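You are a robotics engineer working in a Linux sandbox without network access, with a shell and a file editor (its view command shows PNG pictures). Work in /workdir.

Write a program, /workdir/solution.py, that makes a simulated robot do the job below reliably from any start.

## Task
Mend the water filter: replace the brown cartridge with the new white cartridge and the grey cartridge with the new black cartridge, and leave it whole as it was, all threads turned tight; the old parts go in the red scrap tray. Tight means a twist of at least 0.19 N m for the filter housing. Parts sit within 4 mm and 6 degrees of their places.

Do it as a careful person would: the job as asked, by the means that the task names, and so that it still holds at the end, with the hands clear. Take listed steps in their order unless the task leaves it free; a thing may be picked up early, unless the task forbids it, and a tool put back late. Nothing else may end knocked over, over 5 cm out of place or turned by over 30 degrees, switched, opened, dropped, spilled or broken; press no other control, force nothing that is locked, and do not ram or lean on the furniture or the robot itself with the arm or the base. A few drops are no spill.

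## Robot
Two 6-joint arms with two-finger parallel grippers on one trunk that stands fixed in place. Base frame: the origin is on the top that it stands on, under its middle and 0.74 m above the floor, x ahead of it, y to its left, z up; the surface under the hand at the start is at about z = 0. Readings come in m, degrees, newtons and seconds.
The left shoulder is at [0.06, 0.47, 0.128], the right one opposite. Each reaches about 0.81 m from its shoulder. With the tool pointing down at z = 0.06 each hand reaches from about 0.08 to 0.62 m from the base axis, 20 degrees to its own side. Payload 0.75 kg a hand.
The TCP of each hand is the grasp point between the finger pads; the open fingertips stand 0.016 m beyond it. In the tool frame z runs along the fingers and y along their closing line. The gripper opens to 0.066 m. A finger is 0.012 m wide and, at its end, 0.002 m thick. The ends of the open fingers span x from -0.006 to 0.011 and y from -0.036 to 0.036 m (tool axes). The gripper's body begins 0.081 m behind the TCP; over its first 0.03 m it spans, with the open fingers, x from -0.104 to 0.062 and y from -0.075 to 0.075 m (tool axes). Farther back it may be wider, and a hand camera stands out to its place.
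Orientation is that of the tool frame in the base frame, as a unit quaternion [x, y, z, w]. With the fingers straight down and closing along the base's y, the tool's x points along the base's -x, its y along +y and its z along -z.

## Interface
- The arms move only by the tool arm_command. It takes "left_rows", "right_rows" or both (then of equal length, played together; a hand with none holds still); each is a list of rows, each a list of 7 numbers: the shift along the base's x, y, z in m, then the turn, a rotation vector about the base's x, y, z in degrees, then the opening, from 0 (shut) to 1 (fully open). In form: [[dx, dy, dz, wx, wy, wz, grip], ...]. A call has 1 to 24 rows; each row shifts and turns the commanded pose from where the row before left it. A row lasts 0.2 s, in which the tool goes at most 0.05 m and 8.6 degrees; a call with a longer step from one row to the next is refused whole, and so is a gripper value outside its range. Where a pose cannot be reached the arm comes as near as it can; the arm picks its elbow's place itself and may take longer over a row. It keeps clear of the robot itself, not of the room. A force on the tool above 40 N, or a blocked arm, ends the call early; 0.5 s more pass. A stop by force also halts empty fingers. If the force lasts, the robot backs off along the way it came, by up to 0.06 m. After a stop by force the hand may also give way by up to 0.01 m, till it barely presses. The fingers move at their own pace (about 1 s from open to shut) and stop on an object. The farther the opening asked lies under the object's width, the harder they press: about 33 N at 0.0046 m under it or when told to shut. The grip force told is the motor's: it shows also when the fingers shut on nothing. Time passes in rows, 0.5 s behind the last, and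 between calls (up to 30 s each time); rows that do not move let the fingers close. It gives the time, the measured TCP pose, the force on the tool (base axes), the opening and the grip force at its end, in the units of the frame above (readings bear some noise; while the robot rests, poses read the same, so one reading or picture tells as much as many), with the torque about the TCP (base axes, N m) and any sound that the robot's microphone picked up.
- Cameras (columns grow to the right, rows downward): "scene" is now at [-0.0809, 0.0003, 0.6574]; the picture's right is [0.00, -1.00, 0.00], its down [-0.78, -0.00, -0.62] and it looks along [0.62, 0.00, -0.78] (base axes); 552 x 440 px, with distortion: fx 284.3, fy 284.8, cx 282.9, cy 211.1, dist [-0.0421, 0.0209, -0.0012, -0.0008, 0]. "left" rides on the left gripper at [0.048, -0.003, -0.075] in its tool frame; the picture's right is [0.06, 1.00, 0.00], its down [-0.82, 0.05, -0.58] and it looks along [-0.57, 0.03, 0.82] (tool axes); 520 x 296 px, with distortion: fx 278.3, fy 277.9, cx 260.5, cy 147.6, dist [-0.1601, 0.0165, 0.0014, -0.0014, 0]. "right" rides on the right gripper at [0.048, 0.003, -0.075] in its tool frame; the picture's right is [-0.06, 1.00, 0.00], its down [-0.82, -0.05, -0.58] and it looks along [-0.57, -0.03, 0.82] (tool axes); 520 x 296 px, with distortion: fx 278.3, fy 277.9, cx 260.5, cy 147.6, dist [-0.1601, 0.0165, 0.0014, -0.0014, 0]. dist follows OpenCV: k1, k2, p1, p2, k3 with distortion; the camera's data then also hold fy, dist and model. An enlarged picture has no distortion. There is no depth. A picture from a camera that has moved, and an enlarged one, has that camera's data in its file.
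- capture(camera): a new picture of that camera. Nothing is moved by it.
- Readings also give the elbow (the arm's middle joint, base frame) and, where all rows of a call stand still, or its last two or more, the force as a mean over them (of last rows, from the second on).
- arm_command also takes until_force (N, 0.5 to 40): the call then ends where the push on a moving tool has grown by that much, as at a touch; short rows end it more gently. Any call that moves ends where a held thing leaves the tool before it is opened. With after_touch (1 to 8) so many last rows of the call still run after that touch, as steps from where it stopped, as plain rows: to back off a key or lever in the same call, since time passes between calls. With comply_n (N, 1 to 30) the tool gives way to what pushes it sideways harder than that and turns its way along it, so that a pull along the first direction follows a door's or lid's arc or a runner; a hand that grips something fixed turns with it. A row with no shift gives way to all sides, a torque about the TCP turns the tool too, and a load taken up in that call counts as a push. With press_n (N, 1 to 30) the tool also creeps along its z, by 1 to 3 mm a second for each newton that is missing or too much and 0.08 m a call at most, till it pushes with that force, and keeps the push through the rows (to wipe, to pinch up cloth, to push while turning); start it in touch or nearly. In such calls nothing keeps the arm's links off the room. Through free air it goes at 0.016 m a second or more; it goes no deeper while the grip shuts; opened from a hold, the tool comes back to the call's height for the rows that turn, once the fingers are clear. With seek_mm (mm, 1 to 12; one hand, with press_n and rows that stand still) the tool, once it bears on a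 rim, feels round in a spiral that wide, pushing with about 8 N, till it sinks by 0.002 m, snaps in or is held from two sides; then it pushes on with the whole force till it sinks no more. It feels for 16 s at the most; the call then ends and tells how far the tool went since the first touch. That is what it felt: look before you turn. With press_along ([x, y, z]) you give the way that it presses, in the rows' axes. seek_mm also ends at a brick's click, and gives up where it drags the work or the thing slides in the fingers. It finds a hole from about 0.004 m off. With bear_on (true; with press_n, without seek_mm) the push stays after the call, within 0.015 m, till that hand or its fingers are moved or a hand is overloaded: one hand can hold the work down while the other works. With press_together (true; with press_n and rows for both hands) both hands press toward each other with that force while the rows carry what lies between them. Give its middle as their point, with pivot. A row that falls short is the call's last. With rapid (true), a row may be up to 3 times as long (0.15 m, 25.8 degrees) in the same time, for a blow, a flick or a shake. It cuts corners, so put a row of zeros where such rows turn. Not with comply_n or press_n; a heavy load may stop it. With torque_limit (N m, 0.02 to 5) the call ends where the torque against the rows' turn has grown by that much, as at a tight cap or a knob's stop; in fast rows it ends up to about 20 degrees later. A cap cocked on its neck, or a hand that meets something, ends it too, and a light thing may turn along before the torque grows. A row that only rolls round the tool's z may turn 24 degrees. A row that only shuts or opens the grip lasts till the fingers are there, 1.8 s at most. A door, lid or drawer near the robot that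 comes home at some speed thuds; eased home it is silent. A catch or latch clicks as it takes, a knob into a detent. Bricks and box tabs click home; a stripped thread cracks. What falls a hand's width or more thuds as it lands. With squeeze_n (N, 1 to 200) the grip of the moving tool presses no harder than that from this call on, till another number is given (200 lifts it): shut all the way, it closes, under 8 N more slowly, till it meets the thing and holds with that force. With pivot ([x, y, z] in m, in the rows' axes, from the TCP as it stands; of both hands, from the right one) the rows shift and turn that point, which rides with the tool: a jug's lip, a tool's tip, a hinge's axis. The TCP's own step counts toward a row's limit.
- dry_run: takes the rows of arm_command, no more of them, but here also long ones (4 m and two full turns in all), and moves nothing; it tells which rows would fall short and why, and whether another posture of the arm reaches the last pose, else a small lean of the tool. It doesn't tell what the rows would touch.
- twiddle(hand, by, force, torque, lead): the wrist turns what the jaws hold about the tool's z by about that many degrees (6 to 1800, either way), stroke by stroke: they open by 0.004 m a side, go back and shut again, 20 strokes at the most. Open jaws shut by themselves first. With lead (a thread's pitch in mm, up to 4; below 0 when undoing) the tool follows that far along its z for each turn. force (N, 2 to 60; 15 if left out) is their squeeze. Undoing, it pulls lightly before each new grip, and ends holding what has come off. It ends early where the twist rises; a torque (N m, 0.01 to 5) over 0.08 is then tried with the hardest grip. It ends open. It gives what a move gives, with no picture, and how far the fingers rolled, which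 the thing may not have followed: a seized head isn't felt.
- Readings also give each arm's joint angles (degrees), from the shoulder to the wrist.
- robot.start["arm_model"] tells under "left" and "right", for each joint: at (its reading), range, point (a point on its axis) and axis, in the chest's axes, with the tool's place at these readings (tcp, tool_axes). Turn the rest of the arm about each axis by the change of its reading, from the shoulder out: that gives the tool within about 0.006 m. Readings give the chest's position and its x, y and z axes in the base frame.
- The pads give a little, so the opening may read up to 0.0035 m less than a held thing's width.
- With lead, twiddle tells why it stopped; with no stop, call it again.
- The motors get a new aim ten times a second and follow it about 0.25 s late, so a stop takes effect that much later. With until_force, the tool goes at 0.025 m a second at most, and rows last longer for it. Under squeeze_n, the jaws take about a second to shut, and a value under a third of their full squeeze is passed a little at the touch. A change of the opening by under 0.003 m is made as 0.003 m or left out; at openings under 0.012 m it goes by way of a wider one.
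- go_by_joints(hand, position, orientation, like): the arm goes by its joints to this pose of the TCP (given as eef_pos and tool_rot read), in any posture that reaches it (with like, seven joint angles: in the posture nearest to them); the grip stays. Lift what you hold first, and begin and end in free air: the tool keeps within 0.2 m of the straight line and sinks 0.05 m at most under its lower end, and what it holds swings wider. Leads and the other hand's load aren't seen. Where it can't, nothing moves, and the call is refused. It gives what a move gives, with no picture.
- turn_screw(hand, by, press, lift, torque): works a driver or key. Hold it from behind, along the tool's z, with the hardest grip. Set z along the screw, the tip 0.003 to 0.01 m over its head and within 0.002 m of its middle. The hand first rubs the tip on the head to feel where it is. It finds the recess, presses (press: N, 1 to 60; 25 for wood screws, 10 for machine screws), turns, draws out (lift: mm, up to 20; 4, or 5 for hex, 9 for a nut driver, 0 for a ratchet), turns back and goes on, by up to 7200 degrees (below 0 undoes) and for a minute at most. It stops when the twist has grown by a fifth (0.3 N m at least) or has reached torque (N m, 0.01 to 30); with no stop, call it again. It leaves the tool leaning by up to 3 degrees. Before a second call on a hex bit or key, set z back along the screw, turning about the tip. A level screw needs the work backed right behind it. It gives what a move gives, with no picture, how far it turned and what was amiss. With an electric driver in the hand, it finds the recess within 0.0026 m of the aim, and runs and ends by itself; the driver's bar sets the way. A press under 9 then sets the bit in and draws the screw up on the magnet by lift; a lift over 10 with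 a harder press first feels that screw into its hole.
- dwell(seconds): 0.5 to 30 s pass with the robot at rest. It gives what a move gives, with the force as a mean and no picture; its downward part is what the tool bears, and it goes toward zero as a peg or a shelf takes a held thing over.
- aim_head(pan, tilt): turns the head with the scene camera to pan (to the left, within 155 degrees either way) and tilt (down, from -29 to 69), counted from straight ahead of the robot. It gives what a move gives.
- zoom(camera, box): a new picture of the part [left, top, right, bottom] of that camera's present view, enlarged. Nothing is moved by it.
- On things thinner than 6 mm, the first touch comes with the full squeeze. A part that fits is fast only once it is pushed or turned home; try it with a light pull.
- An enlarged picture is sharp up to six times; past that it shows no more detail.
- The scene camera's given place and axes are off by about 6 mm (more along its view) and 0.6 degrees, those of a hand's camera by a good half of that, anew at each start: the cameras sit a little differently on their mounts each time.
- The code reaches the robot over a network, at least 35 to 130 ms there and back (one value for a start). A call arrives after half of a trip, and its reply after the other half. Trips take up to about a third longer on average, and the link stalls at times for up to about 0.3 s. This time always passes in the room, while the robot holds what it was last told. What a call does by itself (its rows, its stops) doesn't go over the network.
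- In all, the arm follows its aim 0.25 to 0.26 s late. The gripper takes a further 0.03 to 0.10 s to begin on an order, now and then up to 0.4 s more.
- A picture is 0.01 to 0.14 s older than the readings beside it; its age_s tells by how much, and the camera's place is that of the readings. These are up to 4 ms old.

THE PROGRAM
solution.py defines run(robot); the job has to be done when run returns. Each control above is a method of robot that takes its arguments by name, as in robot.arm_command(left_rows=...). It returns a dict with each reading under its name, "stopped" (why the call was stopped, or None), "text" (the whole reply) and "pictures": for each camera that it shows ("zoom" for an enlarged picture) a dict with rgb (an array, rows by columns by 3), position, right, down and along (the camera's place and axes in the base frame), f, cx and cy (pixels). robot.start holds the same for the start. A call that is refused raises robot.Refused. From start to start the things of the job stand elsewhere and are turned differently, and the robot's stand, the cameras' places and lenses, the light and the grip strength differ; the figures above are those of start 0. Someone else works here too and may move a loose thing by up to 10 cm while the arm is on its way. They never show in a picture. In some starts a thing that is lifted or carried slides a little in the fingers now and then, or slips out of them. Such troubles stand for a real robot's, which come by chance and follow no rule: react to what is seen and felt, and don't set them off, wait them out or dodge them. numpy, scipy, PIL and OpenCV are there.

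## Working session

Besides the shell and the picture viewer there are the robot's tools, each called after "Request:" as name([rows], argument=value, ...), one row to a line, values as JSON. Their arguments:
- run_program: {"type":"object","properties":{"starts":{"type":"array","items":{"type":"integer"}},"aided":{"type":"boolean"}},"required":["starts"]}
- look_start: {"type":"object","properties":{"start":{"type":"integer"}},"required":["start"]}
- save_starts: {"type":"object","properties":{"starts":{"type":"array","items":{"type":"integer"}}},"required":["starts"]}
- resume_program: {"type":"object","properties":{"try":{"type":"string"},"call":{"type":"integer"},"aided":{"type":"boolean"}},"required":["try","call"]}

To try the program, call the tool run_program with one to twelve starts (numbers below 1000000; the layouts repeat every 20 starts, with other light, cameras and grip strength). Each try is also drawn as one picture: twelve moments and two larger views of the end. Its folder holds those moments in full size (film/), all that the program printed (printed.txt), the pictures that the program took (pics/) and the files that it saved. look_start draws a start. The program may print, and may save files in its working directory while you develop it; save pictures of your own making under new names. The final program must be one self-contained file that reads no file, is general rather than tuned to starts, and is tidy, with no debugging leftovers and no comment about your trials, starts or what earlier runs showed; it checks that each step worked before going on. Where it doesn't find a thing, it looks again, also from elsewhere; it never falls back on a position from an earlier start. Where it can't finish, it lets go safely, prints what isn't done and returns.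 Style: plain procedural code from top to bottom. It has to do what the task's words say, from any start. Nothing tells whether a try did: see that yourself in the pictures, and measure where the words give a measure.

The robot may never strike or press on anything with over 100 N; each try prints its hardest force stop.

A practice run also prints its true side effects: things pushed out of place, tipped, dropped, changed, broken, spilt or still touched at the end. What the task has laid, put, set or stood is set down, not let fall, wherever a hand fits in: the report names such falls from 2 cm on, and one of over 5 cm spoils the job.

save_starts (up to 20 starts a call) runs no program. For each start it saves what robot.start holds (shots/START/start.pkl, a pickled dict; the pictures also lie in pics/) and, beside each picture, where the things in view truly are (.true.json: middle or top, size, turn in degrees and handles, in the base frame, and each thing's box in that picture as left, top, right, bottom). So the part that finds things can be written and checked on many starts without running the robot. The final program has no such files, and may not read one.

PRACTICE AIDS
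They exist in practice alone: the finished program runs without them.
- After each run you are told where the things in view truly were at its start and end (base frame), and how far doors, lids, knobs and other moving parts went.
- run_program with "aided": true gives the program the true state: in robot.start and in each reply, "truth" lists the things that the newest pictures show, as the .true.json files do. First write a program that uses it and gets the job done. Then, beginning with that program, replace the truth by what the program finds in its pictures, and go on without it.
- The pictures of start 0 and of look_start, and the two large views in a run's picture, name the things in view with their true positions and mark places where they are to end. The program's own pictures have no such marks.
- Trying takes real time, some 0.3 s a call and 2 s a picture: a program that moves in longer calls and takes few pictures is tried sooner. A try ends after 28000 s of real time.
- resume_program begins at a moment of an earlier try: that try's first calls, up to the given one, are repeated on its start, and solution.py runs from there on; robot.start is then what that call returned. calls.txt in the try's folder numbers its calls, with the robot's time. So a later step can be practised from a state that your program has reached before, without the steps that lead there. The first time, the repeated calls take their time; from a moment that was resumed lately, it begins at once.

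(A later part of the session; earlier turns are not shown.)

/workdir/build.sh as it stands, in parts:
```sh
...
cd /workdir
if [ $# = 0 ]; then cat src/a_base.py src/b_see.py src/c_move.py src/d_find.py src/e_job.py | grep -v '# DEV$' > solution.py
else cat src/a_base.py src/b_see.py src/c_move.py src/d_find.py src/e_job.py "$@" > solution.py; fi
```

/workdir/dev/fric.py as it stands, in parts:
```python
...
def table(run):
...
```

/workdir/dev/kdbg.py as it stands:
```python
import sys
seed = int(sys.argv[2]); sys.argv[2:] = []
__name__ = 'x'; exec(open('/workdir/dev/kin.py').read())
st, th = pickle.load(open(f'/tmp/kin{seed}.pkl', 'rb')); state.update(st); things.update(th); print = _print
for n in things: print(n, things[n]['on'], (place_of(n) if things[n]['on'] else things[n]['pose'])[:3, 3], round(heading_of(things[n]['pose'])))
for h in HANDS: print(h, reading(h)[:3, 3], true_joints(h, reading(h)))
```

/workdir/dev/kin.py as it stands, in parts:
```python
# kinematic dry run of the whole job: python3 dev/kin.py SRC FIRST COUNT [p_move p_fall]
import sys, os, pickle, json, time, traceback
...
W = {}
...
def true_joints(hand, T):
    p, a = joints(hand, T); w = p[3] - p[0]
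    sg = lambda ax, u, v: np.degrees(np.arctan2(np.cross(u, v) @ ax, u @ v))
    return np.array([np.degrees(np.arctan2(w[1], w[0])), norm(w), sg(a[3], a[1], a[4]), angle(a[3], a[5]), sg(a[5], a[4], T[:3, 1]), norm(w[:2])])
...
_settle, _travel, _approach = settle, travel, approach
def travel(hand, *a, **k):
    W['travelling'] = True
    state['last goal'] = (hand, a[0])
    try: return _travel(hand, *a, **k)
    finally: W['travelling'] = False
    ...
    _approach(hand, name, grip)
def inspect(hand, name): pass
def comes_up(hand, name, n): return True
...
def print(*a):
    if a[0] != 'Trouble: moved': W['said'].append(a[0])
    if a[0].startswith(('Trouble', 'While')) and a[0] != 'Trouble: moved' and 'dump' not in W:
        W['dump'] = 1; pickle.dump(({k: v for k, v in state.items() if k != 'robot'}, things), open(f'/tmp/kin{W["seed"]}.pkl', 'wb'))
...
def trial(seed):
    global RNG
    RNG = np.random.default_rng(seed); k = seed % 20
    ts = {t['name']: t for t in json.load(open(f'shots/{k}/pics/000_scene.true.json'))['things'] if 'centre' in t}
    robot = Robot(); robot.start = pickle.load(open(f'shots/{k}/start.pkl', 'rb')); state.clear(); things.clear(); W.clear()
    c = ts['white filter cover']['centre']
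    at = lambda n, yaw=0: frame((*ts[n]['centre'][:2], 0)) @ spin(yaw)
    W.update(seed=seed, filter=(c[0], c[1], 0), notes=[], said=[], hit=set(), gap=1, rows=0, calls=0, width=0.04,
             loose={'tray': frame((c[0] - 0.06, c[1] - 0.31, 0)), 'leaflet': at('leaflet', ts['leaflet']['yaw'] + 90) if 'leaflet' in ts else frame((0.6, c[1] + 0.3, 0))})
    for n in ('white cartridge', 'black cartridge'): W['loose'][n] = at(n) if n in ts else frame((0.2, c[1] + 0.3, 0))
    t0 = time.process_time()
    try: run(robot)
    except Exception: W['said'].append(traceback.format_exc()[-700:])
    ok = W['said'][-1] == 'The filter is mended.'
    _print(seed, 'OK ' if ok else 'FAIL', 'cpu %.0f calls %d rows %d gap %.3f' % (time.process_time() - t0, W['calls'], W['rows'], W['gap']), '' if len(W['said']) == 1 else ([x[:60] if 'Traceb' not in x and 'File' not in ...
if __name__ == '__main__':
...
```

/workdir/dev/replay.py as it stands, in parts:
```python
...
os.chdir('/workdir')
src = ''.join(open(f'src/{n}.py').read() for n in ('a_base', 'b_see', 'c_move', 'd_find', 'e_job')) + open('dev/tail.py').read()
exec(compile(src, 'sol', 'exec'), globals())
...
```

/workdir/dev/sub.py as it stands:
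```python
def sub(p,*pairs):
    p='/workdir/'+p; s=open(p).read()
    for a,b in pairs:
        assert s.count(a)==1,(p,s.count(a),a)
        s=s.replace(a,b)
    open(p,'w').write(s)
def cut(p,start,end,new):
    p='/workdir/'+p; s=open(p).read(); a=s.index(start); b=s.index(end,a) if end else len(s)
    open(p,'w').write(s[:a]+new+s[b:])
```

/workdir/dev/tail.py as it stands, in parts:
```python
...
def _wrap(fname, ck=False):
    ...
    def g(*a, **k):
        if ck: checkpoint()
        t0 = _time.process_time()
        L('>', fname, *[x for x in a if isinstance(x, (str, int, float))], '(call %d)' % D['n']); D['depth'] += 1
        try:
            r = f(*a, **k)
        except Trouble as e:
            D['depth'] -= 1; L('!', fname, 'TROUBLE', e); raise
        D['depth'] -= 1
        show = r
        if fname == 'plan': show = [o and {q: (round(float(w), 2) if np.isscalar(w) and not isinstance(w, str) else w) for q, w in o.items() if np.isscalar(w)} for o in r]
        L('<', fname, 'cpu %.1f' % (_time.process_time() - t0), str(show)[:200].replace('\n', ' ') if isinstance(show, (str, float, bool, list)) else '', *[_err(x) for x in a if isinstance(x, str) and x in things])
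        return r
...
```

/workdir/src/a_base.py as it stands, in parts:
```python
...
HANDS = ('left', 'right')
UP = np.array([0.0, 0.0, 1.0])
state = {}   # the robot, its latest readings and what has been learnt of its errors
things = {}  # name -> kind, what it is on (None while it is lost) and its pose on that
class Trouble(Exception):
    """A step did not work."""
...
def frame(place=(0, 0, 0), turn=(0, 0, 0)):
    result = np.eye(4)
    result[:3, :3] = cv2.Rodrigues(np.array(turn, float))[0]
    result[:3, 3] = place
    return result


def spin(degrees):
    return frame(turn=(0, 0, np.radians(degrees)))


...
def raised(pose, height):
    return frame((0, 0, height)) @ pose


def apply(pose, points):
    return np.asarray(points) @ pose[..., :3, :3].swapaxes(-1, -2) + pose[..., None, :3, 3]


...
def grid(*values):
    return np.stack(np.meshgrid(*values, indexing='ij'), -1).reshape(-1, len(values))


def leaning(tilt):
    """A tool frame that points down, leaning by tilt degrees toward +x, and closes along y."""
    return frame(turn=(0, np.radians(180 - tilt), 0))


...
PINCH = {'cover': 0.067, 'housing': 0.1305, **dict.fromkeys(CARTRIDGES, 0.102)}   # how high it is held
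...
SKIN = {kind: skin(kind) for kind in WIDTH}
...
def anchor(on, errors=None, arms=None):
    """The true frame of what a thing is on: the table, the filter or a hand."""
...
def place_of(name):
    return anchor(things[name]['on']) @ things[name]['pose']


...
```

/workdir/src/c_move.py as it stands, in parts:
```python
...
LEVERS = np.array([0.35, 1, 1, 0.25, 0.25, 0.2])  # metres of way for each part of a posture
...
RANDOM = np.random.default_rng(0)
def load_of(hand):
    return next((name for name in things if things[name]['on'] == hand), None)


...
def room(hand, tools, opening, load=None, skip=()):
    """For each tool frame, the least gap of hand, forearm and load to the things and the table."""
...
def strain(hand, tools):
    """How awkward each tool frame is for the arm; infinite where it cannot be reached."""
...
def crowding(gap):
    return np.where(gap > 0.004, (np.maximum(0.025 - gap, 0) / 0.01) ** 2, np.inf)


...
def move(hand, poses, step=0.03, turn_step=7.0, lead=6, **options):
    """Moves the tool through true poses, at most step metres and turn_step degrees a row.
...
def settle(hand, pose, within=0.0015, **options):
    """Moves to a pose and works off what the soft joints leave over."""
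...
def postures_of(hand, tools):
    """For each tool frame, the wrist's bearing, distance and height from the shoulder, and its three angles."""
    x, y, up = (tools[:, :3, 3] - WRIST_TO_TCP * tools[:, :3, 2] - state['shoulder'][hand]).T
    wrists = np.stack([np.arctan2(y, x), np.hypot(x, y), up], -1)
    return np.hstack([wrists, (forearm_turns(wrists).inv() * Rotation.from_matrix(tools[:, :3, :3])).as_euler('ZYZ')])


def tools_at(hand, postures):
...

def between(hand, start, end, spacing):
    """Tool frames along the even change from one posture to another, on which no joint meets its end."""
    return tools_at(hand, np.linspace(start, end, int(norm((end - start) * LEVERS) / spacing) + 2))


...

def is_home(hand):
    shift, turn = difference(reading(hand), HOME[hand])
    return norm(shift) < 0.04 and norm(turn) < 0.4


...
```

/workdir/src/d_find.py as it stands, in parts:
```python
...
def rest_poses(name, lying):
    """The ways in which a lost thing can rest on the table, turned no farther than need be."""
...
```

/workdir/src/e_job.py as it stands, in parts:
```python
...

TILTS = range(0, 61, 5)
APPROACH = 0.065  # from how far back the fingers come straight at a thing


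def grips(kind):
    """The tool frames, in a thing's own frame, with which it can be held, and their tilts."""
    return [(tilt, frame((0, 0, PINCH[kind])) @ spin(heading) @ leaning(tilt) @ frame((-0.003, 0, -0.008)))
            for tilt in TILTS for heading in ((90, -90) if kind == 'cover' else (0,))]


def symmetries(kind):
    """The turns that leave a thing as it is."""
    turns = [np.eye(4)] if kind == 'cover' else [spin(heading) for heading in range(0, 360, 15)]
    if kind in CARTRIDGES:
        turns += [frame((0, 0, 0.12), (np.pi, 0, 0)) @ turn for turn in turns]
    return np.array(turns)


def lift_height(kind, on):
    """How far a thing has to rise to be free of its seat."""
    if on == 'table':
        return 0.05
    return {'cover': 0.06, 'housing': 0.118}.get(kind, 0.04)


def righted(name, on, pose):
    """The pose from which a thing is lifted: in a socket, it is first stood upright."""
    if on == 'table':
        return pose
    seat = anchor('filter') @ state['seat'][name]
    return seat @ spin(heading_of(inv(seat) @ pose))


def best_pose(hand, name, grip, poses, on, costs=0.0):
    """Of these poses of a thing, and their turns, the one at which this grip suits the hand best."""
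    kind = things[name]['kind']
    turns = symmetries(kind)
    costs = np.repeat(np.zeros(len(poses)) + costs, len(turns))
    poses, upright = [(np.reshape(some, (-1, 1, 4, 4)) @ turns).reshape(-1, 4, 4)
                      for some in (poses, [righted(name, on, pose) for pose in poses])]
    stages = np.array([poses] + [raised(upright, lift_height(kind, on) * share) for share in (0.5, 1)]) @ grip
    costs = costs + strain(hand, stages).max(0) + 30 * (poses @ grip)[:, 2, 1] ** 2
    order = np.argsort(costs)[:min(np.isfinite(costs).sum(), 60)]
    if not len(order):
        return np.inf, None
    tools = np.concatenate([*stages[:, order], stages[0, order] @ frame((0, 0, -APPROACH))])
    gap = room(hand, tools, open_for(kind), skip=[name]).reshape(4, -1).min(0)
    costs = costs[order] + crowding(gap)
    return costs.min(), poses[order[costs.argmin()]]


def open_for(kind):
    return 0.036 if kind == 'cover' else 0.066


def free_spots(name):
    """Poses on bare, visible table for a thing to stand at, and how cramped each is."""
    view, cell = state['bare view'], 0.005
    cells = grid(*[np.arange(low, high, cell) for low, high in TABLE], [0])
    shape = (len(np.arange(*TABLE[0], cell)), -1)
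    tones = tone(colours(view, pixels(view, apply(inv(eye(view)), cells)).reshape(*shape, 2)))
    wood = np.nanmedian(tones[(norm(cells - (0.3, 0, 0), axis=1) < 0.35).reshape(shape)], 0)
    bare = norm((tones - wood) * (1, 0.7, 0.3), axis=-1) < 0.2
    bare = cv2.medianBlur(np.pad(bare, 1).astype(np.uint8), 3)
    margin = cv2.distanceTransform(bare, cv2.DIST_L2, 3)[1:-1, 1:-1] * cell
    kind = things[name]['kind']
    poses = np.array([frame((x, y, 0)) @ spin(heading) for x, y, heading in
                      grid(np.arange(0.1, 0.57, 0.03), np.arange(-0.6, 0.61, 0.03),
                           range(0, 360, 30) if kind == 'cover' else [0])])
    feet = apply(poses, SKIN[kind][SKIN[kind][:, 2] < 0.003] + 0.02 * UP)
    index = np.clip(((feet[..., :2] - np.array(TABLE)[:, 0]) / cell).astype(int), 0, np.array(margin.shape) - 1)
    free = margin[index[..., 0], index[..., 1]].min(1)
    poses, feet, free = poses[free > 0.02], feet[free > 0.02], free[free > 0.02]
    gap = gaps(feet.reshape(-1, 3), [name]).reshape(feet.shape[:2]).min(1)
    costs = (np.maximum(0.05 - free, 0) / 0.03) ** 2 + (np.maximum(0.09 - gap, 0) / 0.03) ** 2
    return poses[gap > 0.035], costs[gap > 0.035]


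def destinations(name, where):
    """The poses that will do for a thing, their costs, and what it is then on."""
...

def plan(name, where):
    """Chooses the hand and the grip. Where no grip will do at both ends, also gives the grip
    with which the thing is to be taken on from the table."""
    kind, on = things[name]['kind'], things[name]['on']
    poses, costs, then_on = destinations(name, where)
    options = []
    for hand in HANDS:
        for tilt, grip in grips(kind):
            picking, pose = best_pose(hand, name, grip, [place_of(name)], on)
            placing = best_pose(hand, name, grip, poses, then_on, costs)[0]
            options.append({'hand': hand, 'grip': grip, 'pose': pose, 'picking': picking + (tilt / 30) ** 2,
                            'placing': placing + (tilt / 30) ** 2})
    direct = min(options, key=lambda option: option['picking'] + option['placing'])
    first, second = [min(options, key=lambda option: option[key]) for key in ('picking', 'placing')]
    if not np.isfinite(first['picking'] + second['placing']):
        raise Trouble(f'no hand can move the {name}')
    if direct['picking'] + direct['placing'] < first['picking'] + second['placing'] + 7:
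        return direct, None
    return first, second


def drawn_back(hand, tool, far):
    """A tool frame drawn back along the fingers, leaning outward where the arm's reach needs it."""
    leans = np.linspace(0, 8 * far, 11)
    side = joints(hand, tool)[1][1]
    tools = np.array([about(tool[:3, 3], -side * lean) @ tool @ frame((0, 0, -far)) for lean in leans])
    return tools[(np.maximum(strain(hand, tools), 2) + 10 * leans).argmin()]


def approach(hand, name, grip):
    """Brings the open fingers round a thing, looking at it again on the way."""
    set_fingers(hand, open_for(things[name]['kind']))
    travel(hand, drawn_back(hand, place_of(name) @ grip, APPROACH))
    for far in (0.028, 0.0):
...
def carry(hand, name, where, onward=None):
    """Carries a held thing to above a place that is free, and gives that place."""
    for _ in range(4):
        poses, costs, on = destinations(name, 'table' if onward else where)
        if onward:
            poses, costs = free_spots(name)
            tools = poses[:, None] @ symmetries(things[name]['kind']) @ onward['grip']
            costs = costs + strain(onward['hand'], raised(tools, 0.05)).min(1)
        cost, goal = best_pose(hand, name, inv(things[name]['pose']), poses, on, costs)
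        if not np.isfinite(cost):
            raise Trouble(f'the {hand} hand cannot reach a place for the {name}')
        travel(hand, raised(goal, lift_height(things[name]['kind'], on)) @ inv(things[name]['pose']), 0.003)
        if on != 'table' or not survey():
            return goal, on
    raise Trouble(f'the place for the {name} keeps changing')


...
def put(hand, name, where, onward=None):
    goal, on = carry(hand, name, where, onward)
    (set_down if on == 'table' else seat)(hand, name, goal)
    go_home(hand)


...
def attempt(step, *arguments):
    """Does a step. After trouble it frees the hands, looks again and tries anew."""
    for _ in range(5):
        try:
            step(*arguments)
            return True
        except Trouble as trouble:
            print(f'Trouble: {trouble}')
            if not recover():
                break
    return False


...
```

```bash
cd /workdir && python3 - <<'E'
exec(open('/workdir/dev/sub.py').read())
cut('src/c_move.py','def between(hand','def is_home','''def way_length(start, end):
    return norm((end - start) * LEVERS, axis=-1)


def between(start, end, spacing):
    """Postures that change evenly from one to another, so that no joint meets its end on the way."""
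    return np.linspace(start, end, int(way_length(start, end) / spacing) + 2)


def advance(hand, start, end, margin, ends):
    """The last clear posture on the way from one to another. Near the route's ends, less room will do."""
    name, postures = load_of(hand), between(start, end, 0.015)
    load = apply(things[name]['pose'], SKIN[things[name]['kind']]) if name else None
    tools = np.concatenate([ends, tools_at(hand, postures)])
    gap = room(hand, tools, state['reply'][hand + '_opening'], load)
    away = norm(tools[2:, None, :3, 3] - ends[:, :3, 3], axis=-1)
    clear = gap[2:] >= np.minimum(margin, (gap[:2] - 0.003 + 0.15 * away).min(1))
    return postures[max(np.cumprod(clear).sum() - 1, 0)]


def detours(hand, ends):
    """Postures that the arm can take: first above the ends of a route, then scattered about it."""
    first, last = postures_of(hand, ends)
    shifts = [UP * height for height in (0.04, 0.09, 0.14)] + list(RANDOM.normal(0.04 * UP, 0.08, (100, 3)))
    near_ends = np.array([frame(shift) @ end for shift in shifts for end in ends])
    scattered = first + RANDOM.uniform(size=(200, 1)) * (last - first) + RANDOM.normal(0, 0.07 / LEVERS, (200, 6))
    tools = np.concatenate([near_ends, raised(tools_at(hand, scattered), 0.06)])
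    RANDOM.shuffle(tools[6:])
    return postures_of(hand, tools[np.isfinite(strain(hand, tools))])


def route(hand, goal):
    """The postures of a way to the goal that keeps the hand and its load clear.

    Ways branch out from both ends till two of them meet; then their corners are cut.
    """
    ends = np.array([anchor(hand), goal])
    first, last = postures_of(hand, ends)
    for margin in (0.027, 0.018, 0.012):
        trees = [[first]], [[last]]
        for number, target in enumerate([last, *detours(hand, ends)[:120]]):
            for tree in trees[::(-1) ** number]:
                way = min(tree, key=lambda branch: way_length(branch[-1], target))
                tree.append(way + [advance(hand, way[-1], target, margin, ends)])
                target = tree[-1][-1]
            if (trees[0][-1][-1] == trees[1][-1][-1]).all():
                rest, way = trees[0][-1][1:] + trees[1][-1][-2::-1], [first]
                while rest:
                    skipped = max(index for index, posture in enumerate(rest)
                                  if not index or (advance(hand, way[-1], posture, margin, ends) == posture).all())
                    way, rest = way + [rest[skipped]], rest[skipped + 1:]
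                return way
    raise Trouble(f'the {hand} hand finds no clear way')


def travel(hand, goal, within=0.005):
    way = route(hand, goal)
    for start, end in zip(way, way[1:]):
        tools = tools_at(hand, between(start, end, 0.028))
        move(hand, tools[1:], step=0.04, turn_step=8.4)
        settle(hand, tools[-1], within)


''')
sub('dev/kin.py',("def travel(hand, *a, **k):","""_route = route
def route(hand, goal):
    t0 = time.process_time()
    try: way = _route(hand, goal)
    finally: W.setdefault('rt', []).append(time.process_time() - t0)
    if len(way[0]) == 6: W.setdefault('len', []).append((len(way), sum(norm((a - b) * LEVERS) for a, b in zip(way, way[1:])) / (0.01 + norm((way[0] - way[-1]) * LEVERS))))
    return way
def travel(hand, *a, **k):"""),
("'' if len(W['said']) == 1","'rt %.0f/%.0f' % (sum(W['rt']), max(W['rt'])), np.max(W['len'], 0), '' if len(W['said']) == 1"))
E
(timeout 560 python3 dev/kin.py src 0 20 0.4 0 > /tmp/k0.txt &) ; timeout 560 python3 dev/kin.py src 20 20 0.4 0 > /tmp/k1.txt; cat /tmp/k0.txt /tmp/k1.txt | cut -c1-250
```

```text
0 OK  cpu 17 calls 244 rows 1731 gap 0.016 rt 4/1 [5.    1.769] 
1 OK  cpu 49 calls 257 rows 1791 gap 0.016 rt 35/13 [5.    2.421] (['Trouble: the right hand finds no clear way', 'The filter is mended.'], 2, ['moved left housing [ 0.222 -0.231]'])
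2 OK  cpu 27 calls 251 rows 1792 gap 0.015 rt 12/6 [4.    2.053] 
3 OK  cpu 23 calls 261 rows 1824 gap 0.016 rt 9/3 [5.    2.336] 
4 OK  cpu 30 calls 247 rows 1731 gap 0.016 rt 16/7 [4.    1.943] 
5 OK  cpu 26 calls 246 rows 1721 gap 0.016 rt 12/5 [6.    2.549] 
6 OK  cpu 23 calls 249 rows 1754 gap 0.016 rt 9/3 [5.    2.522] 
7 OK  cpu 22 calls 248 rows 1807 gap 0.016 rt 8/2 [4.    1.804] 
8 OK  cpu 27 calls 249 rows 1823 gap 0.016 rt 11/2 [4.    2.275] 
9 OK  cpu 23 calls 243 rows 1705 gap 0.016 rt 10/3 [6.    2.004] 
10 OK  cpu 24 calls 252 rows 1788 gap 0.016 rt 10/2 [5.    2.189] 
11 OK  cpu 23 calls 259 rows 1874 gap 0.016 rt 8/2 [6.    1.797] 
12 OK  cpu 22 calls 266 rows 1897 gap 0.016 rt 7/3 [5.    2.223] 
13 OK  cpu 20 calls 244 rows 1694 gap 0.016 rt 8/3 [5.    2.018] 
14 OK  cpu 22 calls 245 rows 1736 gap 0.016 rt 10/3 [6.    2.894] 
15 OK  cpu 26 calls 241 rows 1704 gap 0.016 rt 14/5 [5.    1.785] 
16 OK  cpu 21 calls 257 rows 1854 gap 0.016 rt 8/2 [5.    2.438] 
17 OK  cpu 34 calls 243 rows 1703 gap 0.016 rt 20/11 [5.    2.173] (['Trouble: the right hand finds no clear way', 'The filter is mended.'], 2, ['moved black cartridge [0.359 0.12 ]', 'moved left housing [ 0.106 -0.163]'])
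18 OK  cpu 27 calls 248 rows 1755 gap 0.016 rt 13/5 [5.    2.312] 
19 OK  cpu 22 calls 243 rows 1709 gap 0.016 rt 8/2 [5.    2.497] 
20 OK  cpu 18 calls 246 rows 1797 gap 0.016 rt 5/1 [5.    2.199] 
21 OK  cpu 41 calls 263 rows 1850 gap 0.016 rt 27/13 [5.    2.421] (['Trouble: the right hand finds no clear way', 'The filter is mended.'], 2, ['moved right housing [ 0.123 -0.133]', 'moved cover [ 0.181 -0.202]'])
22 OK  cpu 26 calls 247 rows 1728 gap 0.015 rt 12/4 [5.    2.245] 
23 OK  cpu 21 calls 254 rows 1763 gap 0.016 rt 8/2 [5.    2.524] 
24 OK  cpu 25 calls 243 rows 1697 gap 0.016 rt 11/5 [4.   2.08] 
25 OK  cpu 24 calls 253 rows 1820 gap 0.016 rt 9/1 [5.    2.689] 
26 OK  cpu 22 calls 247 rows 1727 gap 0.016 rt 9/2 [5.  2.6] 
27 OK  cpu 23 calls 254 rows 1858 gap 0.016 rt 8/2 [5.    2.319] 
28 OK  cpu 31 calls 255 rows 1754 gap 0.016 rt 16/6 [5.    2.143] (['Trouble: the right hand finds no clear way', 'The filter is mended.'], 2, ['moved left housing [0.373 0.381]'])
29 OK  cpu 33 calls 252 rows 1816 gap 0.016 rt 18/9 [5.   1.78] (['Trouble: the right hand finds no clear way', 'The filter is mended.'], 2, ['moved white cartridge [0.192 0.075]', 'moved black cartridge [0.346 0.262]', 'moved left housing [0.273 0.4
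30 OK  cpu 23 calls 249 rows 1779 gap 0.016 rt 8/2 [5.    2.073] 
31 OK  cpu 23 calls 250 rows 1785 gap 0.016 rt 9/3 [6.    2.192] 
32 OK  cpu 21 calls 263 rows 1856 gap 0.016 rt 7/1 [5.    2.826] 
33 OK  cpu 20 calls 242 rows 1699 gap 0.016 rt 7/3 [5.    2.069] 
34 OK  cpu 24 calls 241 rows 1732 gap 0.016 rt 11/5 [6.    2.894] 
35 OK  cpu 25 calls 244 rows 1741 gap 0.016 rt 12/5 [5.    2.126] 
36 OK  cpu 22 calls 248 rows 1767 gap 0.016 rt 8/1 [5.    2.848] 
37 OK  cpu 74 calls 271 rows 1875 gap 0.012 rt 58/14 [5.   1.85] (['Trouble: the right hand finds no clear way', 'While freeing the hands: the right hand finds no clear way', 'The filter is mended.'], 4, ['moved black cartridge [0.171 0.027]', 'moved
38 OK  cpu 21 calls 240 rows 1688 gap 0.016 rt 7/1 [4.    2.196] 
39 OK  cpu 22 calls 247 rows 1761 gap 0.016 rt 9/2 [5.   3.02] 
```

```bash
cd /workdir && for s in 1 17 21 28 29 37; do python3 -c "
import sys; sys.argv=['', 'src', '$s']; exec(open('dev/kdbg.py').read())
h,g=state['last goal']; name=load_of(h); load=apply(things[name]['pose'], SKIN[things[name]['kind']]) if name else None
print('>>',name, anchor(h)[:3,3], true_joints(h,anchor(h)), 'goal',g[:3,3],true_joints(h,g), 'gaps',room(h,np.array([anchor(h),g]),0.04,load))
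a,b=postures_of(h,np.array([anchor(h),g])); T=tools_at(h,between(a,b,0.04)); print('>>',room(h,T,0.04,load), len(detours(h,np.array([anchor(h),g]))))
" | grep '>>'; done
```

```text
>> cover [ 0.55  -0.511  0.126] [  1.29    0.526 -15.156  81.763  93.558   0.49 ] goal [ 0.38  -0.109  0.276] [ 44.013   0.56   10.757  94.193 -44.198   0.445] gaps [0.05  0.018]
>> [ 0.05   0.054  0.055  0.054  0.031  0.019  0.01   0.004 -0.004 -0.007 -0.007 -0.007 -0.009 -0.002  0.004  0.018] 238
>> cover [ 0.38  -0.109  0.276] [ 44.004   0.56   10.759  94.231 -44.2     0.445] goal [ 0.55  -0.511  0.126] [  1.279   0.526 -15.155  81.793  93.538   0.49 ] gaps [0.018 0.05 ]
>> [ 0.018  0.004 -0.002 -0.009 -0.007 -0.007 -0.007 -0.004  0.004  0.01   0.019  0.031  0.054  0.055  0.054  0.05 ] 243
>> cover [ 0.55  -0.511  0.126] [  1.29    0.526 -15.156  81.763  93.558   0.49 ] goal [ 0.38  -0.109  0.276] [ 44.013   0.56   10.757  94.193 -44.198   0.445] gaps [0.05  0.018]
>> [ 0.05   0.054  0.055  0.054  0.031  0.019  0.01   0.004 -0.004 -0.007 -0.007 -0.007 -0.009 -0.002  0.004  0.018] 238
>> brown cartridge [0.38  0.059 0.186] [ 55.794   0.572  10.366  66.074 -21.03    0.523] goal [ 0.319 -0.365  0.164] [ 39.025   0.296 -28.489  58.029  66.064   0.209] gaps [0.016 0.03 ]
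>> [ 0.016 -0.01  -0.005 -0.018 -0.02   0.012  0.018  0.006  0.005  0.027  0.04   0.042  0.045  0.03 ] 325
>> cover [ 0.38  -0.011  0.275] [ 48.255   0.578  19.594  83.081 -40.153   0.481] goal [ 0.549 -0.421  0.125] [ -4.92    0.473  30.857  61.998 -77.283   0.441] gaps [0.018 0.05 ]
>> [ 0.018 -0.005 -0.004 -0.005 -0.007  0.005  0.032  0.055  0.055  0.055  0.05 ] 266
>> cover [ 0.38  -0.109  0.276] [ 44.004   0.56   10.759  94.231 -44.2     0.445] goal [ 0.55  -0.511  0.126] [  1.279   0.526 -15.155  81.793  93.538   0.49 ] gaps [0.018 0.05 ]
>> [ 0.018  0.004 -0.002 -0.009 -0.007 -0.007 -0.007 -0.004  0.004  0.01   0.019  0.031  0.054  0.055  0.054  0.05 ] 243
```

```bash
cd /workdir && mkdir -p /tmp/hard && for s in 1 17 28 29 71; do cp /tmp/kin$s.pkl /tmp/hard/ 2>/dev/null; done; cat > dev/rbench.py <<'E'
import sys, glob
variant = sys.argv[1]; sys.argv = ['', 'src']
__name__ = 'x'; text = open('/workdir/dev/kin.py').read(); exec(text); print = _print
src = open('src/c_move.py').read()
for v in variant.split(','):
    if v.startswith('back'): src = src.replace("return postures[max(np.cumprod(clear).sum() - 1, 0)]", f"return end if clear.all() else postures[int(clear.argmin() * {v[4:]})]")
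    if v.startswith('sig'): src = src.replace("0.04 * UP, 0.08,", f"0.04 * UP, {v[3:]},")
    if v.startswith('sc'): src = src.replace("0.07 / LEVERS", f"{v[2:]} / LEVERS")
    if v.startswith('slope'): src = src.replace("0.15 * away", f"{v[5:]} * away")
exec(src); _adv = advance
def advance(hand, a, b, margin, ends): W['n'] += 1; W['m'] = margin; return _adv(hand, a, b, margin, ends)
out = []
for f in sorted(glob.glob('/tmp/hard/*.pkl')):
    st, th = pickle.load(open(f, 'rb')); state.update(st); things.update(th); h, g = state['last goal']; res = []
    for k in range(6):
        W['n'] = 0
        try: route(h, g); res.append(W['n'])
        except Trouble: res.append(-1)
    out.append(res)
print(variant, out, 'cpu %.0f' % time.process_time())
E
(for v in back0.6 back0.6,sig0.05 back0.6,slope0.08; do python3 dev/rbench.py $v; done > /tmp/r0.txt &); for v in none back0.8 back0.6,sc0.12; do python3 dev/rbench.py $v; done; sleep 5; cat /tmp/r0.txt
```

```text
none [[-1, -1, 202, -1, -1, -1], [81, 426, 712, -1, -1, 223], [358, 193, 255, 107, 162, 246], [305, 35, 415, 162, 80, 337]] cpu 127
back0.8 [[-1, 225, 89, 434, -1, -1], [729, 81, 426, 584, 504, -1], [55, 363, 161, 195, 260, 107], [142, 43, 307, 35, 418, 159]] cpu 116
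back0.6,sc0.12 [[234, 671, 212, 168, 65, 716], [38, 76, 71, 144, 192, 62], [258, 549, 169, 151, 158, 197], [46, 506, 113, 21, 142, 164]] cpu 72
back0.6 [[-1, -1, 205, 151, 686, 457], [183, -1, 562, 340, 524, -1], [53, 577, 124, 330, 168, 245], [305, 35, 257, 292, 84, 339]] cpu 116
back0.6,sig0.05 [[697, 606, 209, 330, -1, 395], [-1, -1, 502, 762, 510, 729], [123, 590, 257, 408, 195, 179], [355, 167, 21, 231, 223, 397]] cpu 137
```

```bash
cd /workdir && (for v in back0.6,sc0.16 back0.6,sc0.12,sig0.12 back0.4,sc0.16,sig0.12; do python3 dev/rbench.py $v; done > /tmp/r0.txt &); for v in back0.6,sc0.22 back0.6,sc0.16,sig0.15 back0.6,sc0.16,sig0.12,slope0.1; do python3 dev/rbench.py $v; done; sleep 15; cat /tmp/r0.txt
```

```text
back0.6,sc0.22 [[420, 86, 645, 67, 113, 586], [66, 46, 58, 75, 49, 131], [591, 23, 300, 222, 155, 61], [172, 230, 164, 230, 119, 212]] cpu 73
back0.6,sc0.16,sig0.15 [[43, 194, 136, 152, 112, 182], [74, 74, 206, 49, 102, 97], [313, 443, 546, 83, 144, 374], [51, 185, 150, 103, 99, 24]] cpu 53
back0.6,sc0.16,sig0.12,slope0.1 [[46, 84, 146, 158, 247, 235], [66, 107, 223, 276, 117, 49], [71, 58, 149, 546, 101, 101], [85, 39, 54, 57, 128, 119]] cpu 49
back0.6,sc0.16 [[263, 236, 167, 175, 155, 156], [139, 321, 55, 227, 79, 53], [73, 68, -1, 62, 98, 150], [96, 61, 54, 46, 155, 127]] cpu 56
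back0.6,sc0.12,sig0.12 [[157, 261, 510, 142, 165, 315], [287, 250, 64, 109, 330, 178], [461, 97, 147, 363, 136, 124], [101, 131, 117, 21, 150, 157]] cpu 68
back0.4,sc0.16,sig0.12 [[46, 81, 142, 159, 256, 199], [69, 105, 224, 277, 120, 50], [74, 64, 82, 550, 101, 104], [94, 124, 57, 55, 359, 100]] cpu 52
```

```bash
cd /workdir && python3 - <<'E'
exec(open('/workdir/dev/sub.py').read())
sub('src/c_move.py',("    return postures[max(np.cumprod(clear).sum() - 1, 0)]","    return end if clear.all() else postures[clear.argmin() // 2]"),
("0.15 * away","0.1 * away"),
('"""The last clear posture on the way from one to another. Near the route\'s ends, less room will do."""',
 '"""Goes from one posture to another, or halfway to what is in the way. Near the ends, less room will do."""'),
("[last, *detours(hand, ends)[:120]]","[last, *detours(hand, ends)]"))
cut('src/c_move.py','def detours','def route','''def detours(hand, ends):
    """Postures over the table: first above the ends of a route, then ever more widely about it."""
    first, last = postures_of(hand, ends)
    tools = [raised(end, height) for height in (0.04, 0.09, 0.14) for end in ends]
    for spread in np.linspace(0.06, 0.2, 130):
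        posture = first + RANDOM.uniform() * (last - first) + RANDOM.normal(0, spread / LEVERS)
        tools += [raised(tools_at(hand, posture[None])[0], 0.06)]
        tools += [frame(RANDOM.normal(0.04 * UP, spread)) @ end for end in ends]
    tools = np.array(tools)
    over_table = (abs(tools[:, :3, 3] - (0.3, 0, 0.3)) < (0.3, 0.6, 0.25)).all(1)
    return postures_of(hand, tools[over_table & np.isfinite(strain(hand, tools))])


''')
E
python3 dev/rbench.py none &  timeout 560 python3 dev/kin.py src 20 12 0.4 0 | cut -c1-200; wait
```

```text
none [[386, 184, 388, 132, 418, 205], [429, 319, 283, 835, 79, 248], [32, 423, 165, 761, 262, 480], [187, 293, 150, 141, 84, 151]] cpu 92
20 OK  cpu 22 calls 248 rows 1780 gap 0.016 rt 9/2 [5.    2.101] 
21 OK  cpu 26 calls 241 rows 1707 gap 0.016 rt 12/5 [6.    2.422] 
22 OK  cpu 23 calls 243 rows 1680 gap 0.015 rt 10/2 [4.   1.94] 
23 OK  cpu 19 calls 251 rows 1740 gap 0.016 rt 7/1 [5.    1.933] 
24 OK  cpu 24 calls 242 rows 1704 gap 0.016 rt 11/3 [4.    2.541] 
25 OK  cpu 18 calls 249 rows 1795 gap 0.016 rt 6/2 [5.    2.376] 
26 OK  cpu 18 calls 242 rows 1703 gap 0.016 rt 6/1 [4.    2.236] 
27 OK  cpu 20 calls 254 rows 1873 gap 0.016 rt 7/1 [4.   2.51] 
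28 OK  cpu 20 calls 238 rows 1643 gap 0.016 rt 8/2 [5.    1.916] 
29 OK  cpu 25 calls 248 rows 1799 gap 0.016 rt 12/4 [4.    2.264] 
30 OK  cpu 19 calls 247 rows 1764 gap 0.016 rt 6/1 [4.    2.176] 
31 OK  cpu 21 calls 248 rows 1781 gap 0.016 rt 8/1 [6.    2.339] 
```

```bash
cd /workdir && (timeout 500 python3 dev/kin.py src 100 14 0.1 0.4 > /tmp/k0.txt &) ; timeout 500 python3 dev/kin.py src 120 14 0.1 0.4 > /tmp/k1.txt; sleep 20; cat /tmp/k0.txt /tmp/k1.txt | sed 's/cpu.*rt//' | cut -c1-250
```

```text
100 OK   9/2 [5.    2.324] 
101 FAIL ridge [ 0.272 -0.06 ]'])
102 FAIL ridge [0.155 0.125]'])
103 FAIL ridge [0.237 0.387]'])
104 FAIL  10/5 [5.    2.568] (['Trouble: no hand can move the left housing', 'Not done: screwing the left housing on, screwing the right h'], 5, ['fell left housing [ 0.537 -0.274]'])
105 FAIL  7/1 [6.    1.992] (['Trouble: no hand can move the right housing', 'Not done: screwing the right housing on, putting the cover o'], 5, ['moved left housing [0.24  0.447]', 'fell right housing [ 0.598 -0.278]'])
106 FAIL ridge [0.127 0.235]', 'fell right housing [ 0.492 -0.307]'])
107 FAIL ridge [0.225 0.034]'])
108 FAIL  11/7 [4.    1.847] (['Trouble: no hand can move the right housing', 'Not done: screwing the right housing on, putting the cover o'], 5, ['fell left housing [0.214 0.379]', 'fell right housing [ 0.29  -0.622]'])
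109 OK   12/3 [5.    2.038] 
110 OK   7/2 [5.    2.152] 
111 FAIL ridge [0.32  0.217]'])
112 FAIL ridge [ 0.151 -0.081]'])
113 FAIL ridge [0.438 0.241]', 'fell left housing [ 0.533 -0.449]'])
120 FAIL ridge [0.287 0.273]', 'fell right housing [ 0.566 -0.324]'])
121 FAIL ridge [0.239 0.184]'])
122 OK   13/3 [5.   2.58] 
123 OK   7/1 [5.    2.298] 
124 OK   9/2 [5.    2.325] 
125 OK   10/3 [4.  2.3] 
126 FAIL ridge [0.245 0.296]', 'fell left housing [0.272 0.535]', 'fell right housing [ 0.52  -0.315]'])
127 FAIL ridge [0.12 0.15]', 'fell left housing [0.02  0.251]', 'fell right housing [ 0.613 -0.332]'])
128 OK   10/2 [5.    2.115] 
129 OK   11/4 [4.    2.568] 
130 OK   9/1 [6.    1.676] 
131 FAIL  6/1 [4.    1.714] (['Trouble: no hand can move the right housing', 'Not done: screwing the right housing on, putting the cover o'], 5, ['fell right housing [ 0.524 -0.209]'])
132 OK   8/3 [5.    2.224] 
133 FAIL  8/4 [5.    2.128] (['Trouble: no hand can move the left housing', 'Not done: screwing the left housing on, screwing the right h'], 5, ['fell left housing [ 0.414 -0.494]'])
```

```bash
cd /workdir && cat > dev/lie.py <<'E'
import sys
seeds = sys.argv[1:]; sys.argv = ['', 'src']
__name__ = 'x'; exec(open('/workdir/dev/kin.py').read()); print = _print
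for s in seeds:
    st, th = pickle.load(open(f'/tmp/kin{s}.pkl', 'rb')); state.update(st); things.update(th)
    name = next(n for n in things if things[n]['on'] == 'table' and things[n]['pose'][2, 2] < 0.5); kind = things[name]['kind']; P = place_of(name)
    print(s, name, P[:2, 3], 'axis %.0f' % np.degrees(np.arctan2(P[1, 2], P[0, 2])))
    for h in HANDS:
      for pinch in (PINCH[kind], 0.06):
        row = ''
        for flip in (0, 180):
            for tilt in range(45, 136, 15):
                g = frame((0, 0, pinch)) @ leaning(tilt) @ spin(flip) @ frame((-0.003, 0, -0.008))
                c = best_pose(h, name, g, [P], 'table')[0]; row += ('%5.1f' % c if c < 99 else '    .')
            row += ' |'
        if any(ch.isdigit() for ch in row): print('   ', h[0], pinch, row)
E
python3 dev/lie.py 101 102 103 104 105 106 107 108 111 112 113 120 121 126 127 131 133
```

```text
101 black cartridge [ 0.272 -0.06 ] axis 106
    l 0.102     .    .    .  7.6    .    .    . |    .  3.7  6.4    .    .    .    . |
    l 0.06     .    .    .    .    .  5.5    . |    .  5.5    .    .    .    .    . |
    r 0.102     .    .    .  8.4    .    .    . |    .    .    .    .    .    .    . |
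102 white cartridge [0.155 0.125] axis -79
    l 0.102     .    .    .  7.5  1.6  7.8    . |    .  8.1  2.0  1.2  4.1    .    . |
    l 0.06     .    .    .  1.5  1.8  8.0    . |    .  8.0  1.8  1.5    .    .    . |
    r 0.102     .    .    .    .  1.7  1.9    . |    .    .    .  1.2  3.0    .    . |
    r 0.06     .    .    .  1.9  1.4  4.5    . |    .  4.5  1.4  1.9    .    .    . |
103 white cartridge [0.237 0.387] axis -50
    l 0.102     .    .    .  3.6  2.7    .    . |    .    .    .  2.0  4.3    .    . |
    l 0.06     .    .  4.2  3.7  2.8    .    . |    .    .  2.8  3.7  4.2    .    . |
104 left housing [ 0.537 -0.274] axis -89
    r 0.1305     .    .  1.0  0.8  0.9  1.1    . |  5.2  1.1  0.9  0.7  0.7  1.1    . |
    r 0.06     .  1.9  0.5  0.6  1.1    .    . |  0.8  0.7  0.5  0.4  1.0    .    . |
105 right housing [ 0.598 -0.278] axis -140
    r 0.1305     .    .  7.7    .  5.3  4.9    . |    .    .  5.4  4.0  3.9  3.7  6.2 |
    r 0.06     .    .  3.0  2.2  2.5    .    . |    .  4.1  1.3  0.6  1.3    .    . |
106 right housing [ 0.492 -0.307] axis 116
    r 0.1305     .    .    .    .    .    .  1.8 |    .    .    .    .  4.8  1.1  1.1 |
    r 0.06     .    .  4.4    .  2.6  0.7  0.8 |    .    .  6.0  0.6  0.4  0.3  0.3 |
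107 black cartridge [0.225 0.034] axis 177
    l 0.102     .    .    .  3.9  1.8  2.3  2.3 |    .  7.5  2.3  1.6  2.0    .    . |
    l 0.06     .    .  2.3  1.5  2.2  2.4    . |    .  2.4  2.2  1.5  2.3    .    . |
    r 0.102     .    .    .  4.0  1.8  2.2  2.2 |    .  7.4  2.4  1.6  2.1    .    . |
    r 0.06     .    .  2.4  1.6  2.1  2.4  5.3 |  5.3  2.4  2.1  1.6  2.4    .    . |
108 right housing [ 0.29  -0.622] axis 148
    r 0.1305     .    .    .    .    .  5.7  5.6 |    .    .    .    .  0.4  0.7  0.9 |
    r 0.06     .    .    . 11.0  4.1  4.2  4.2 |    .    .    .  0.1  0.0  0.0  0.1 |
111 white cartridge [0.32  0.217] axis 71
    l 0.102     .    .  1.9  1.5  1.8  2.2  2.3 |    .  3.5  2.3  1.6  2.0    .    . |
    l 0.06     .    .  2.0  1.5  1.9  2.5  7.7 |  7.7  2.5  1.9  1.5  2.0    .    . |
112 brown cartridge [ 0.151 -0.081] axis 6
    l 0.102     .    .    .  3.0  3.2  2.8    . |    .    .  4.2  3.0  3.7  3.5    . |
    l 0.06     .    .  3.4  3.3  3.0  7.5    . |    .  7.5  3.0  3.3  3.4    .    . |
    r 0.102     .    .    .  1.9  1.7  2.0  2.1 |    .  7.7  1.8  1.5  2.0  2.7  2.8 |
    r 0.06     .    .  2.4  1.4  1.8  2.0  4.9 |  4.9  2.0  1.8  1.4  2.4    .    . |
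113 left housing [ 0.533 -0.449] axis 61
    r 0.1305     .    .    .  2.4  0.6  0.6  0.8 |    .    .    .  2.9  1.4  1.5  1.8 |
    r 0.06     .    .  1.2  0.2  0.2  0.3  1.6 |    .    .  1.9  1.0  0.9  2.5    . |
120 right housing [ 0.566 -0.324] axis 12
    r 0.1305     .    .    .    .    .  2.3  1.5 |    .    .    .    .    .    .  7.6 |
    r 0.06     .    .    .    .  1.2  0.1  4.2 |    .    .    .    .    . 12.1  6.2 |
121 black cartridge [0.239 0.184] axis -79
    l 0.102     .    .  3.7  2.7  1.7  3.7  7.6 |    .  7.2  2.0  1.2  1.8  2.2    . |
    l 0.06     .    .  1.8  1.2  1.8  7.2    . |    .  7.2  1.8  1.2  1.8    .    . |
    r 0.102     .    .    .    .    .  3.3  2.1 |    .    .  1.9  7.6    .  4.9    . |
    r 0.06     .    .  5.4    .  7.2  1.6    . |    .  1.6  7.2    .  5.4    .    . |
126 right housing [ 0.52  -0.315] axis 64
    r 0.1305     .    .    .  6.3  1.6  0.5  0.9 |    .    .    .  7.0  2.5  1.7  1.7 |
    r 0.06     .    .  4.1  0.8  0.1  0.2  0.7 |    .    .  4.8  1.7  1.1  0.9  0.8 |
127 right housing [ 0.613 -0.332] axis 65
    r 0.1305     .    .    .    .    .  5.7  1.9 |    .    .    .    .    .  7.1  2.8 |
    r 0.06     .    .    . 10.8  3.5  1.1  0.4 |    .    .    . 11.7  4.4  1.7  0.7 |
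131 right housing [ 0.524 -0.209] axis -39
    r 0.1305     .    .    .  5.8  4.4  1.3  0.8 |    .    .    .  6.2  3.6  2.0  1.4 |
    r 0.06     . 12.0  4.0  2.4  0.9  0.4 11.7 | 14.7 11.5  4.3  2.8  2.6  4.8    . |
133 left housing [ 0.414 -0.494] axis 86
    r 0.1305     .    .    .    .    .    .  2.1 |    .    .    .  7.1  1.8  1.1    . |
    r 0.06     .    .  3.3  5.5  1.3  1.3  2.1 |    . 11.8  3.4  0.8  0.8  1.2    . |
```

```bash
cd /workdir && python3 - <<'E'
exec(open('/workdir/dev/sub.py').read())
cut('src/e_job.py','TILTS = range','def symmetries','''APPROACH = 0.065  # from how far back the fingers come straight at a thing


def is_lying(name):
    return abs(place_of(name)[2, 2]) < 0.5


def grips(name):
    """The tool frames, in a thing's own frame, with which it can be held, and their tilts from its axis."""
    kind = things[name]['kind']
    ways = list(grid(range(0, 61, 5), (90, -90) if kind == 'cover' else [0], [0]))
    if is_lying(name):
        ways += list(grid((60, 75, 90, 105), [0], (0, 180)))
    return [(tilt, frame((0, 0, PINCH[kind])) @ spin(heading) @ leaning(tilt) @ spin(roll) @ frame((-0.003, 0, -0.008)))
            for tilt, heading, roll in ways]


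''')
cut('src/e_job.py','def best_pose','def open_for','''def best_pose(hand, name, grip, poses, on, costs=0.0):
    """Of these poses of a thing, and their turns, the one at which this grip suits the hand best."""
    kind = things[name]['kind']
    turns = symmetries(kind)
    poses, upright = [(np.reshape(some, (-1, 1, 4, 4)) @ turns).reshape(-1, 4, 4)
                      for some in (poses, [righted(name, on, pose) for pose in poses])]
    costs = np.repeat(np.zeros(len(poses) // len(turns)) + costs, len(turns)) + slant(poses @ grip)
    poses, upright, costs = [some[np.isfinite(costs)] for some in (poses, upright, costs)]
    stages = np.array([poses] + [raised(upright, lift_height(kind, on) * share) for share in (0.5, 1)]) @ grip
    costs = costs + strain(hand, stages).max(0)
    order = np.argsort(costs)[:min(np.isfinite(costs).sum(), 100)]
    if not len(order):
        return np.inf, None
    tools = np.concatenate([*stages[:, order], stages[0, order] @ frame((0, 0, -APPROACH))])
    costs = costs[order] + crowding(room(hand, tools, open_for(kind), skip=[name]).reshape(4, -1).min(0))
    return costs.min(), poses[order[costs.argmin()]]


def slant(tools):
    """The cost of fingers that do not close level; infinite for those that come from below."""
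    return np.where((tools[..., 2, 2] < 0) & (abs(tools[..., 2, 1]) < 0.4), 30 * tools[..., 2, 1] ** 2, np.inf)


''')
sub('src/e_job.py',
("""    poses = np.array([frame((x, y, 0)) @ spin(heading) for x, y, heading in
                      grid(np.arange(0.1, 0.57, 0.03), np.arange(-0.6, 0.61, 0.03),
                           range(0, 360, 30) if kind == 'cover' else [0])])
    feet = apply(poses, SKIN[kind][SKIN[kind][:, 2] < 0.003] + 0.02 * UP)
""","""    rests = [spin(heading) for heading in (range(0, 360, 30) if kind == 'cover' else [0])]
    rests += rest_poses(name, lying=True)[::3] * int(is_lying(name))
    spots = grid(np.arange(0.1, 0.57, 0.03), np.arange(-0.6, 0.61, 0.03), [0])
    poses = np.array([frame(spot) @ rest for spot in spots for rest in rests])
    feet = apply(poses, SKIN[kind][SKIN[kind][:, 2] < 0.003])
    if is_lying(name):
        feet = np.hstack([feet, apply(poses, np.linspace(0, PINCH[kind] + 0.02, 6)[:, None] * UP)])
    feet[..., 2] = 0.02
"""),
("""    poses, feet, free = poses[free > 0.02], feet[free > 0.02], free[free > 0.02]
""","""    poses, feet, free = [some[free > 0.012] for some in (poses, feet, free)]
"""),
("""    return poses[gap > 0.035], costs[gap > 0.035]


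def destinations""","""    return poses[gap > 0.03], costs[gap > 0.03]


def stopovers(name, onward):
    \"\"\"Poses on the table, and the costs of taking a thing on from them in one of these ways.\"\"\"
    kind = things[name]['kind']
    poses, costs = free_spots(name)
    rest_of_way = []
    for option in onward:
        tools = poses[:, None] @ symmetries(kind) @ option['grip']
        strains = strain(option['hand'], raised(tools, 0.05)) + slant(tools)
        gap = room(option['hand'], tools[range(len(poses)), strains.argmin(1)], open_for(kind), skip=[name])
        rest_of_way.append(strains.min(1) + crowding(gap) + option['placing'])
    return poses, costs + np.min(rest_of_way, 0), 'table'


def destinations"""),
("""        poses, costs, on = destinations(name, 'table' if onward else where)
        if onward:
            poses, costs = free_spots(name)
            tools = poses[:, None] @ symmetries(things[name]['kind']) @ onward['grip']
            costs = costs + strain(onward['hand'], raised(tools, 0.05)).min(1)
""","""        poses, costs, on = stopovers(name, onward) if onward else destinations(name, where)
"""),
("""    for _ in range(5):
        try:
            step(*arguments)""","""    for state['failed tries'] in range(5):
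        try:
            step(*arguments)"""))
cut('src/e_job.py','def plan(name','def drawn_back','''def plan(name, where):
    """Chooses the hand and the grip; after failed tries, chance has a say. Where no grip suits
    both ends, also gives the ways in which the thing may be taken on from the table."""
    poses, costs, then_on = destinations(name, where)
    options = []
    for hand in HANDS:
        for tilt, grip in grips(name):
            picking, pose = best_pose(hand, name, grip, [place_of(name)], things[name]['on'])
            picking += (tilt / 30) ** 2 + RANDOM.uniform(0, state['failed tries'] ** 2)
            placing = best_pose(hand, name, grip, poses, then_on, costs)[0] + (tilt / 30) ** 2
            options.append({'hand': hand, 'tilt': tilt, 'grip': grip, 'pose': pose,
                            'picking': picking, 'placing': placing, 'both': picking + placing})
    direct, picking, placing = [cheapest(options, key) for key in ('both', 'picking', 'placing')]
    if direct['both'] >= picking['picking'] + placing['placing'] + 7:
        onward = [cheapest([option for option in options if option['hand'] == hand and option['tilt'] >= tilt], 'placing')
                  for hand in HANDS for tilt in (0, 60)]
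        poses, costs, then_on = stopovers(name, onward)
        for option in options:
            option['by table'] = option['picking']
            if np.isfinite(option['picking']):
                option['by table'] += best_pose(option['hand'], name, option['grip'], poses, then_on, costs)[0]
        if cheapest(options, 'by table')['by table'] < direct['both'] + 5:
            return cheapest(options, 'by table'), onward
    if not np.isfinite(direct['both']):
        raise Trouble(f'no hand can move the {name}')
    return direct, None


def cheapest(options, key):
    return min(options, key=lambda option: option[key])


''')
sub('dev/tail.py',("[o and {q: (round(float(w), 2) if np.isscalar(w) and not isinstance(w, str) else w) for q, w in o.items() if np.isscalar(w)} for o in r]",
"[{q: (round(float(w), 2) if np.isscalar(w) and not isinstance(w, str) else w) for q, w in r[0].items() if np.isscalar(w)}, bool(r[1])]"))
sub('dev/kin.py',("'' if len(W['said']) == 1","'put', W.get('put'), '' if len(W['said']) == 1"),("def inspect(","_put = put\ndef put(*a): W['put'] = W.get('put', 0) + 1; return _put(*a)\ndef inspect("))
E
(timeout 570 python3 dev/kin.py src 100 14 0.1 0.4 > /tmp/k0.txt &) ; timeout 570 python3 dev/kin.py src 120 14 0.1 0.4 > /tmp/k1.txt; cat /tmp/k0.txt /tmp/k1.txt | sed 's/calls.*\] put/put/' | cut -c1-350
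```

```text
100 OK  cpu 25 put 10 
101 OK  cpu 31 put 11 
102 OK  cpu 31 put 11 
103 OK  cpu 35 put 14 (['Trouble: no hand can move the white cartridge', 'Trouble: the left hand cannot reach a place for the white ca', 'The filter is mended.'], 3, ['fell white cartridge [0.237 0.387]', 'fell left housing [0.246 0.575]', 'fell right housing [ 0.502 -0.36 ]'])
104 OK  cpu 27 put 10 
105 OK  cpu 37 put 11 
106 OK  cpu 36 put 11 
107 OK  cpu 34 put 11 
108 OK  cpu 37 put 11 
109 OK  cpu 31 put 10 
110 OK  cpu 21 put 10 
111 OK  cpu 26 put 10 
112 OK  cpu 38 put 12 
120 FAIL cpu 26 put 8 (['Trouble: no hand can move the right housing', 'Not done: screwing the right housing on, putting the cover o'], 5, ['moved black cartridge [0.287 0.273]', 'fell right housing [ 0.566 -0.324]'])
121 OK  cpu 37 put 11 
122 OK  cpu 32 put 10 
123 OK  cpu 27 put 10 
124 OK  cpu 28 put 10 
125 OK  cpu 29 put 10 
126 OK  cpu 31 put 11 
127 FAIL cpu 32 put 8 (['Trouble: no hand can move the right housing', 'Not done: screwing the right housing on, putting the cover o'], 5, ['moved white cartridge [0.12 0.15]', 'fell left housing [0.02  0.251]', 'fell right housing [ 0.613 -0.332]'])
128 OK  cpu 29 put 10 
129 OK  cpu 31 put 10 
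130 OK  cpu 28 put 10 
131 OK  cpu 29 put 11 
132 OK  cpu 31 put 11 
133 OK  cpu 37 put 11 
```

```bash
cd /workdir && python3 - <<'E'
exec(open('/workdir/dev/sub.py').read())
sub('src/e_job.py',("""    for state['failed tries'] in range(5):
        try:
""","""    for failed in range(5):
        state['failed tries'] = failed
        try:
"""))
E
python3 -c "
import sys; sys.argv=['', 'src', '103']; exec(open('dev/kdbg.py').read())
name='white cartridge'; print(place_of(name))
for t in (0,1,2):
  state['failed tries']=t
  try: o,on=plan(name,'seat'); print({k:v for k,v in o.items() if np.isscalar(v)})
  except Trouble as e: print(e)
" | tail -12
```

```text
grey cartridge socket [ 0.33  -0.03   0.036] 0
left housing table [0.31 0.48 0.  ] 0
right housing table [ 0.49 -0.3   0.  ] 30
left [0.28 0.5  0.33] [  7.733   0.459  -0.    109.843   7.733   0.222]
right [ 0.28 -0.5   0.33] [ -7.784   0.459  -0.    109.842  -7.784   0.222]
[[ 0.     0.77   0.638  0.237]
 [-0.     0.638 -0.77   0.387]
 [-1.     0.     0.     0.022]
 [ 0.     0.     0.     1.   ]]
no hand can move the white cartridge
no hand can move the white cartridge
no hand can move the white cartridge
```

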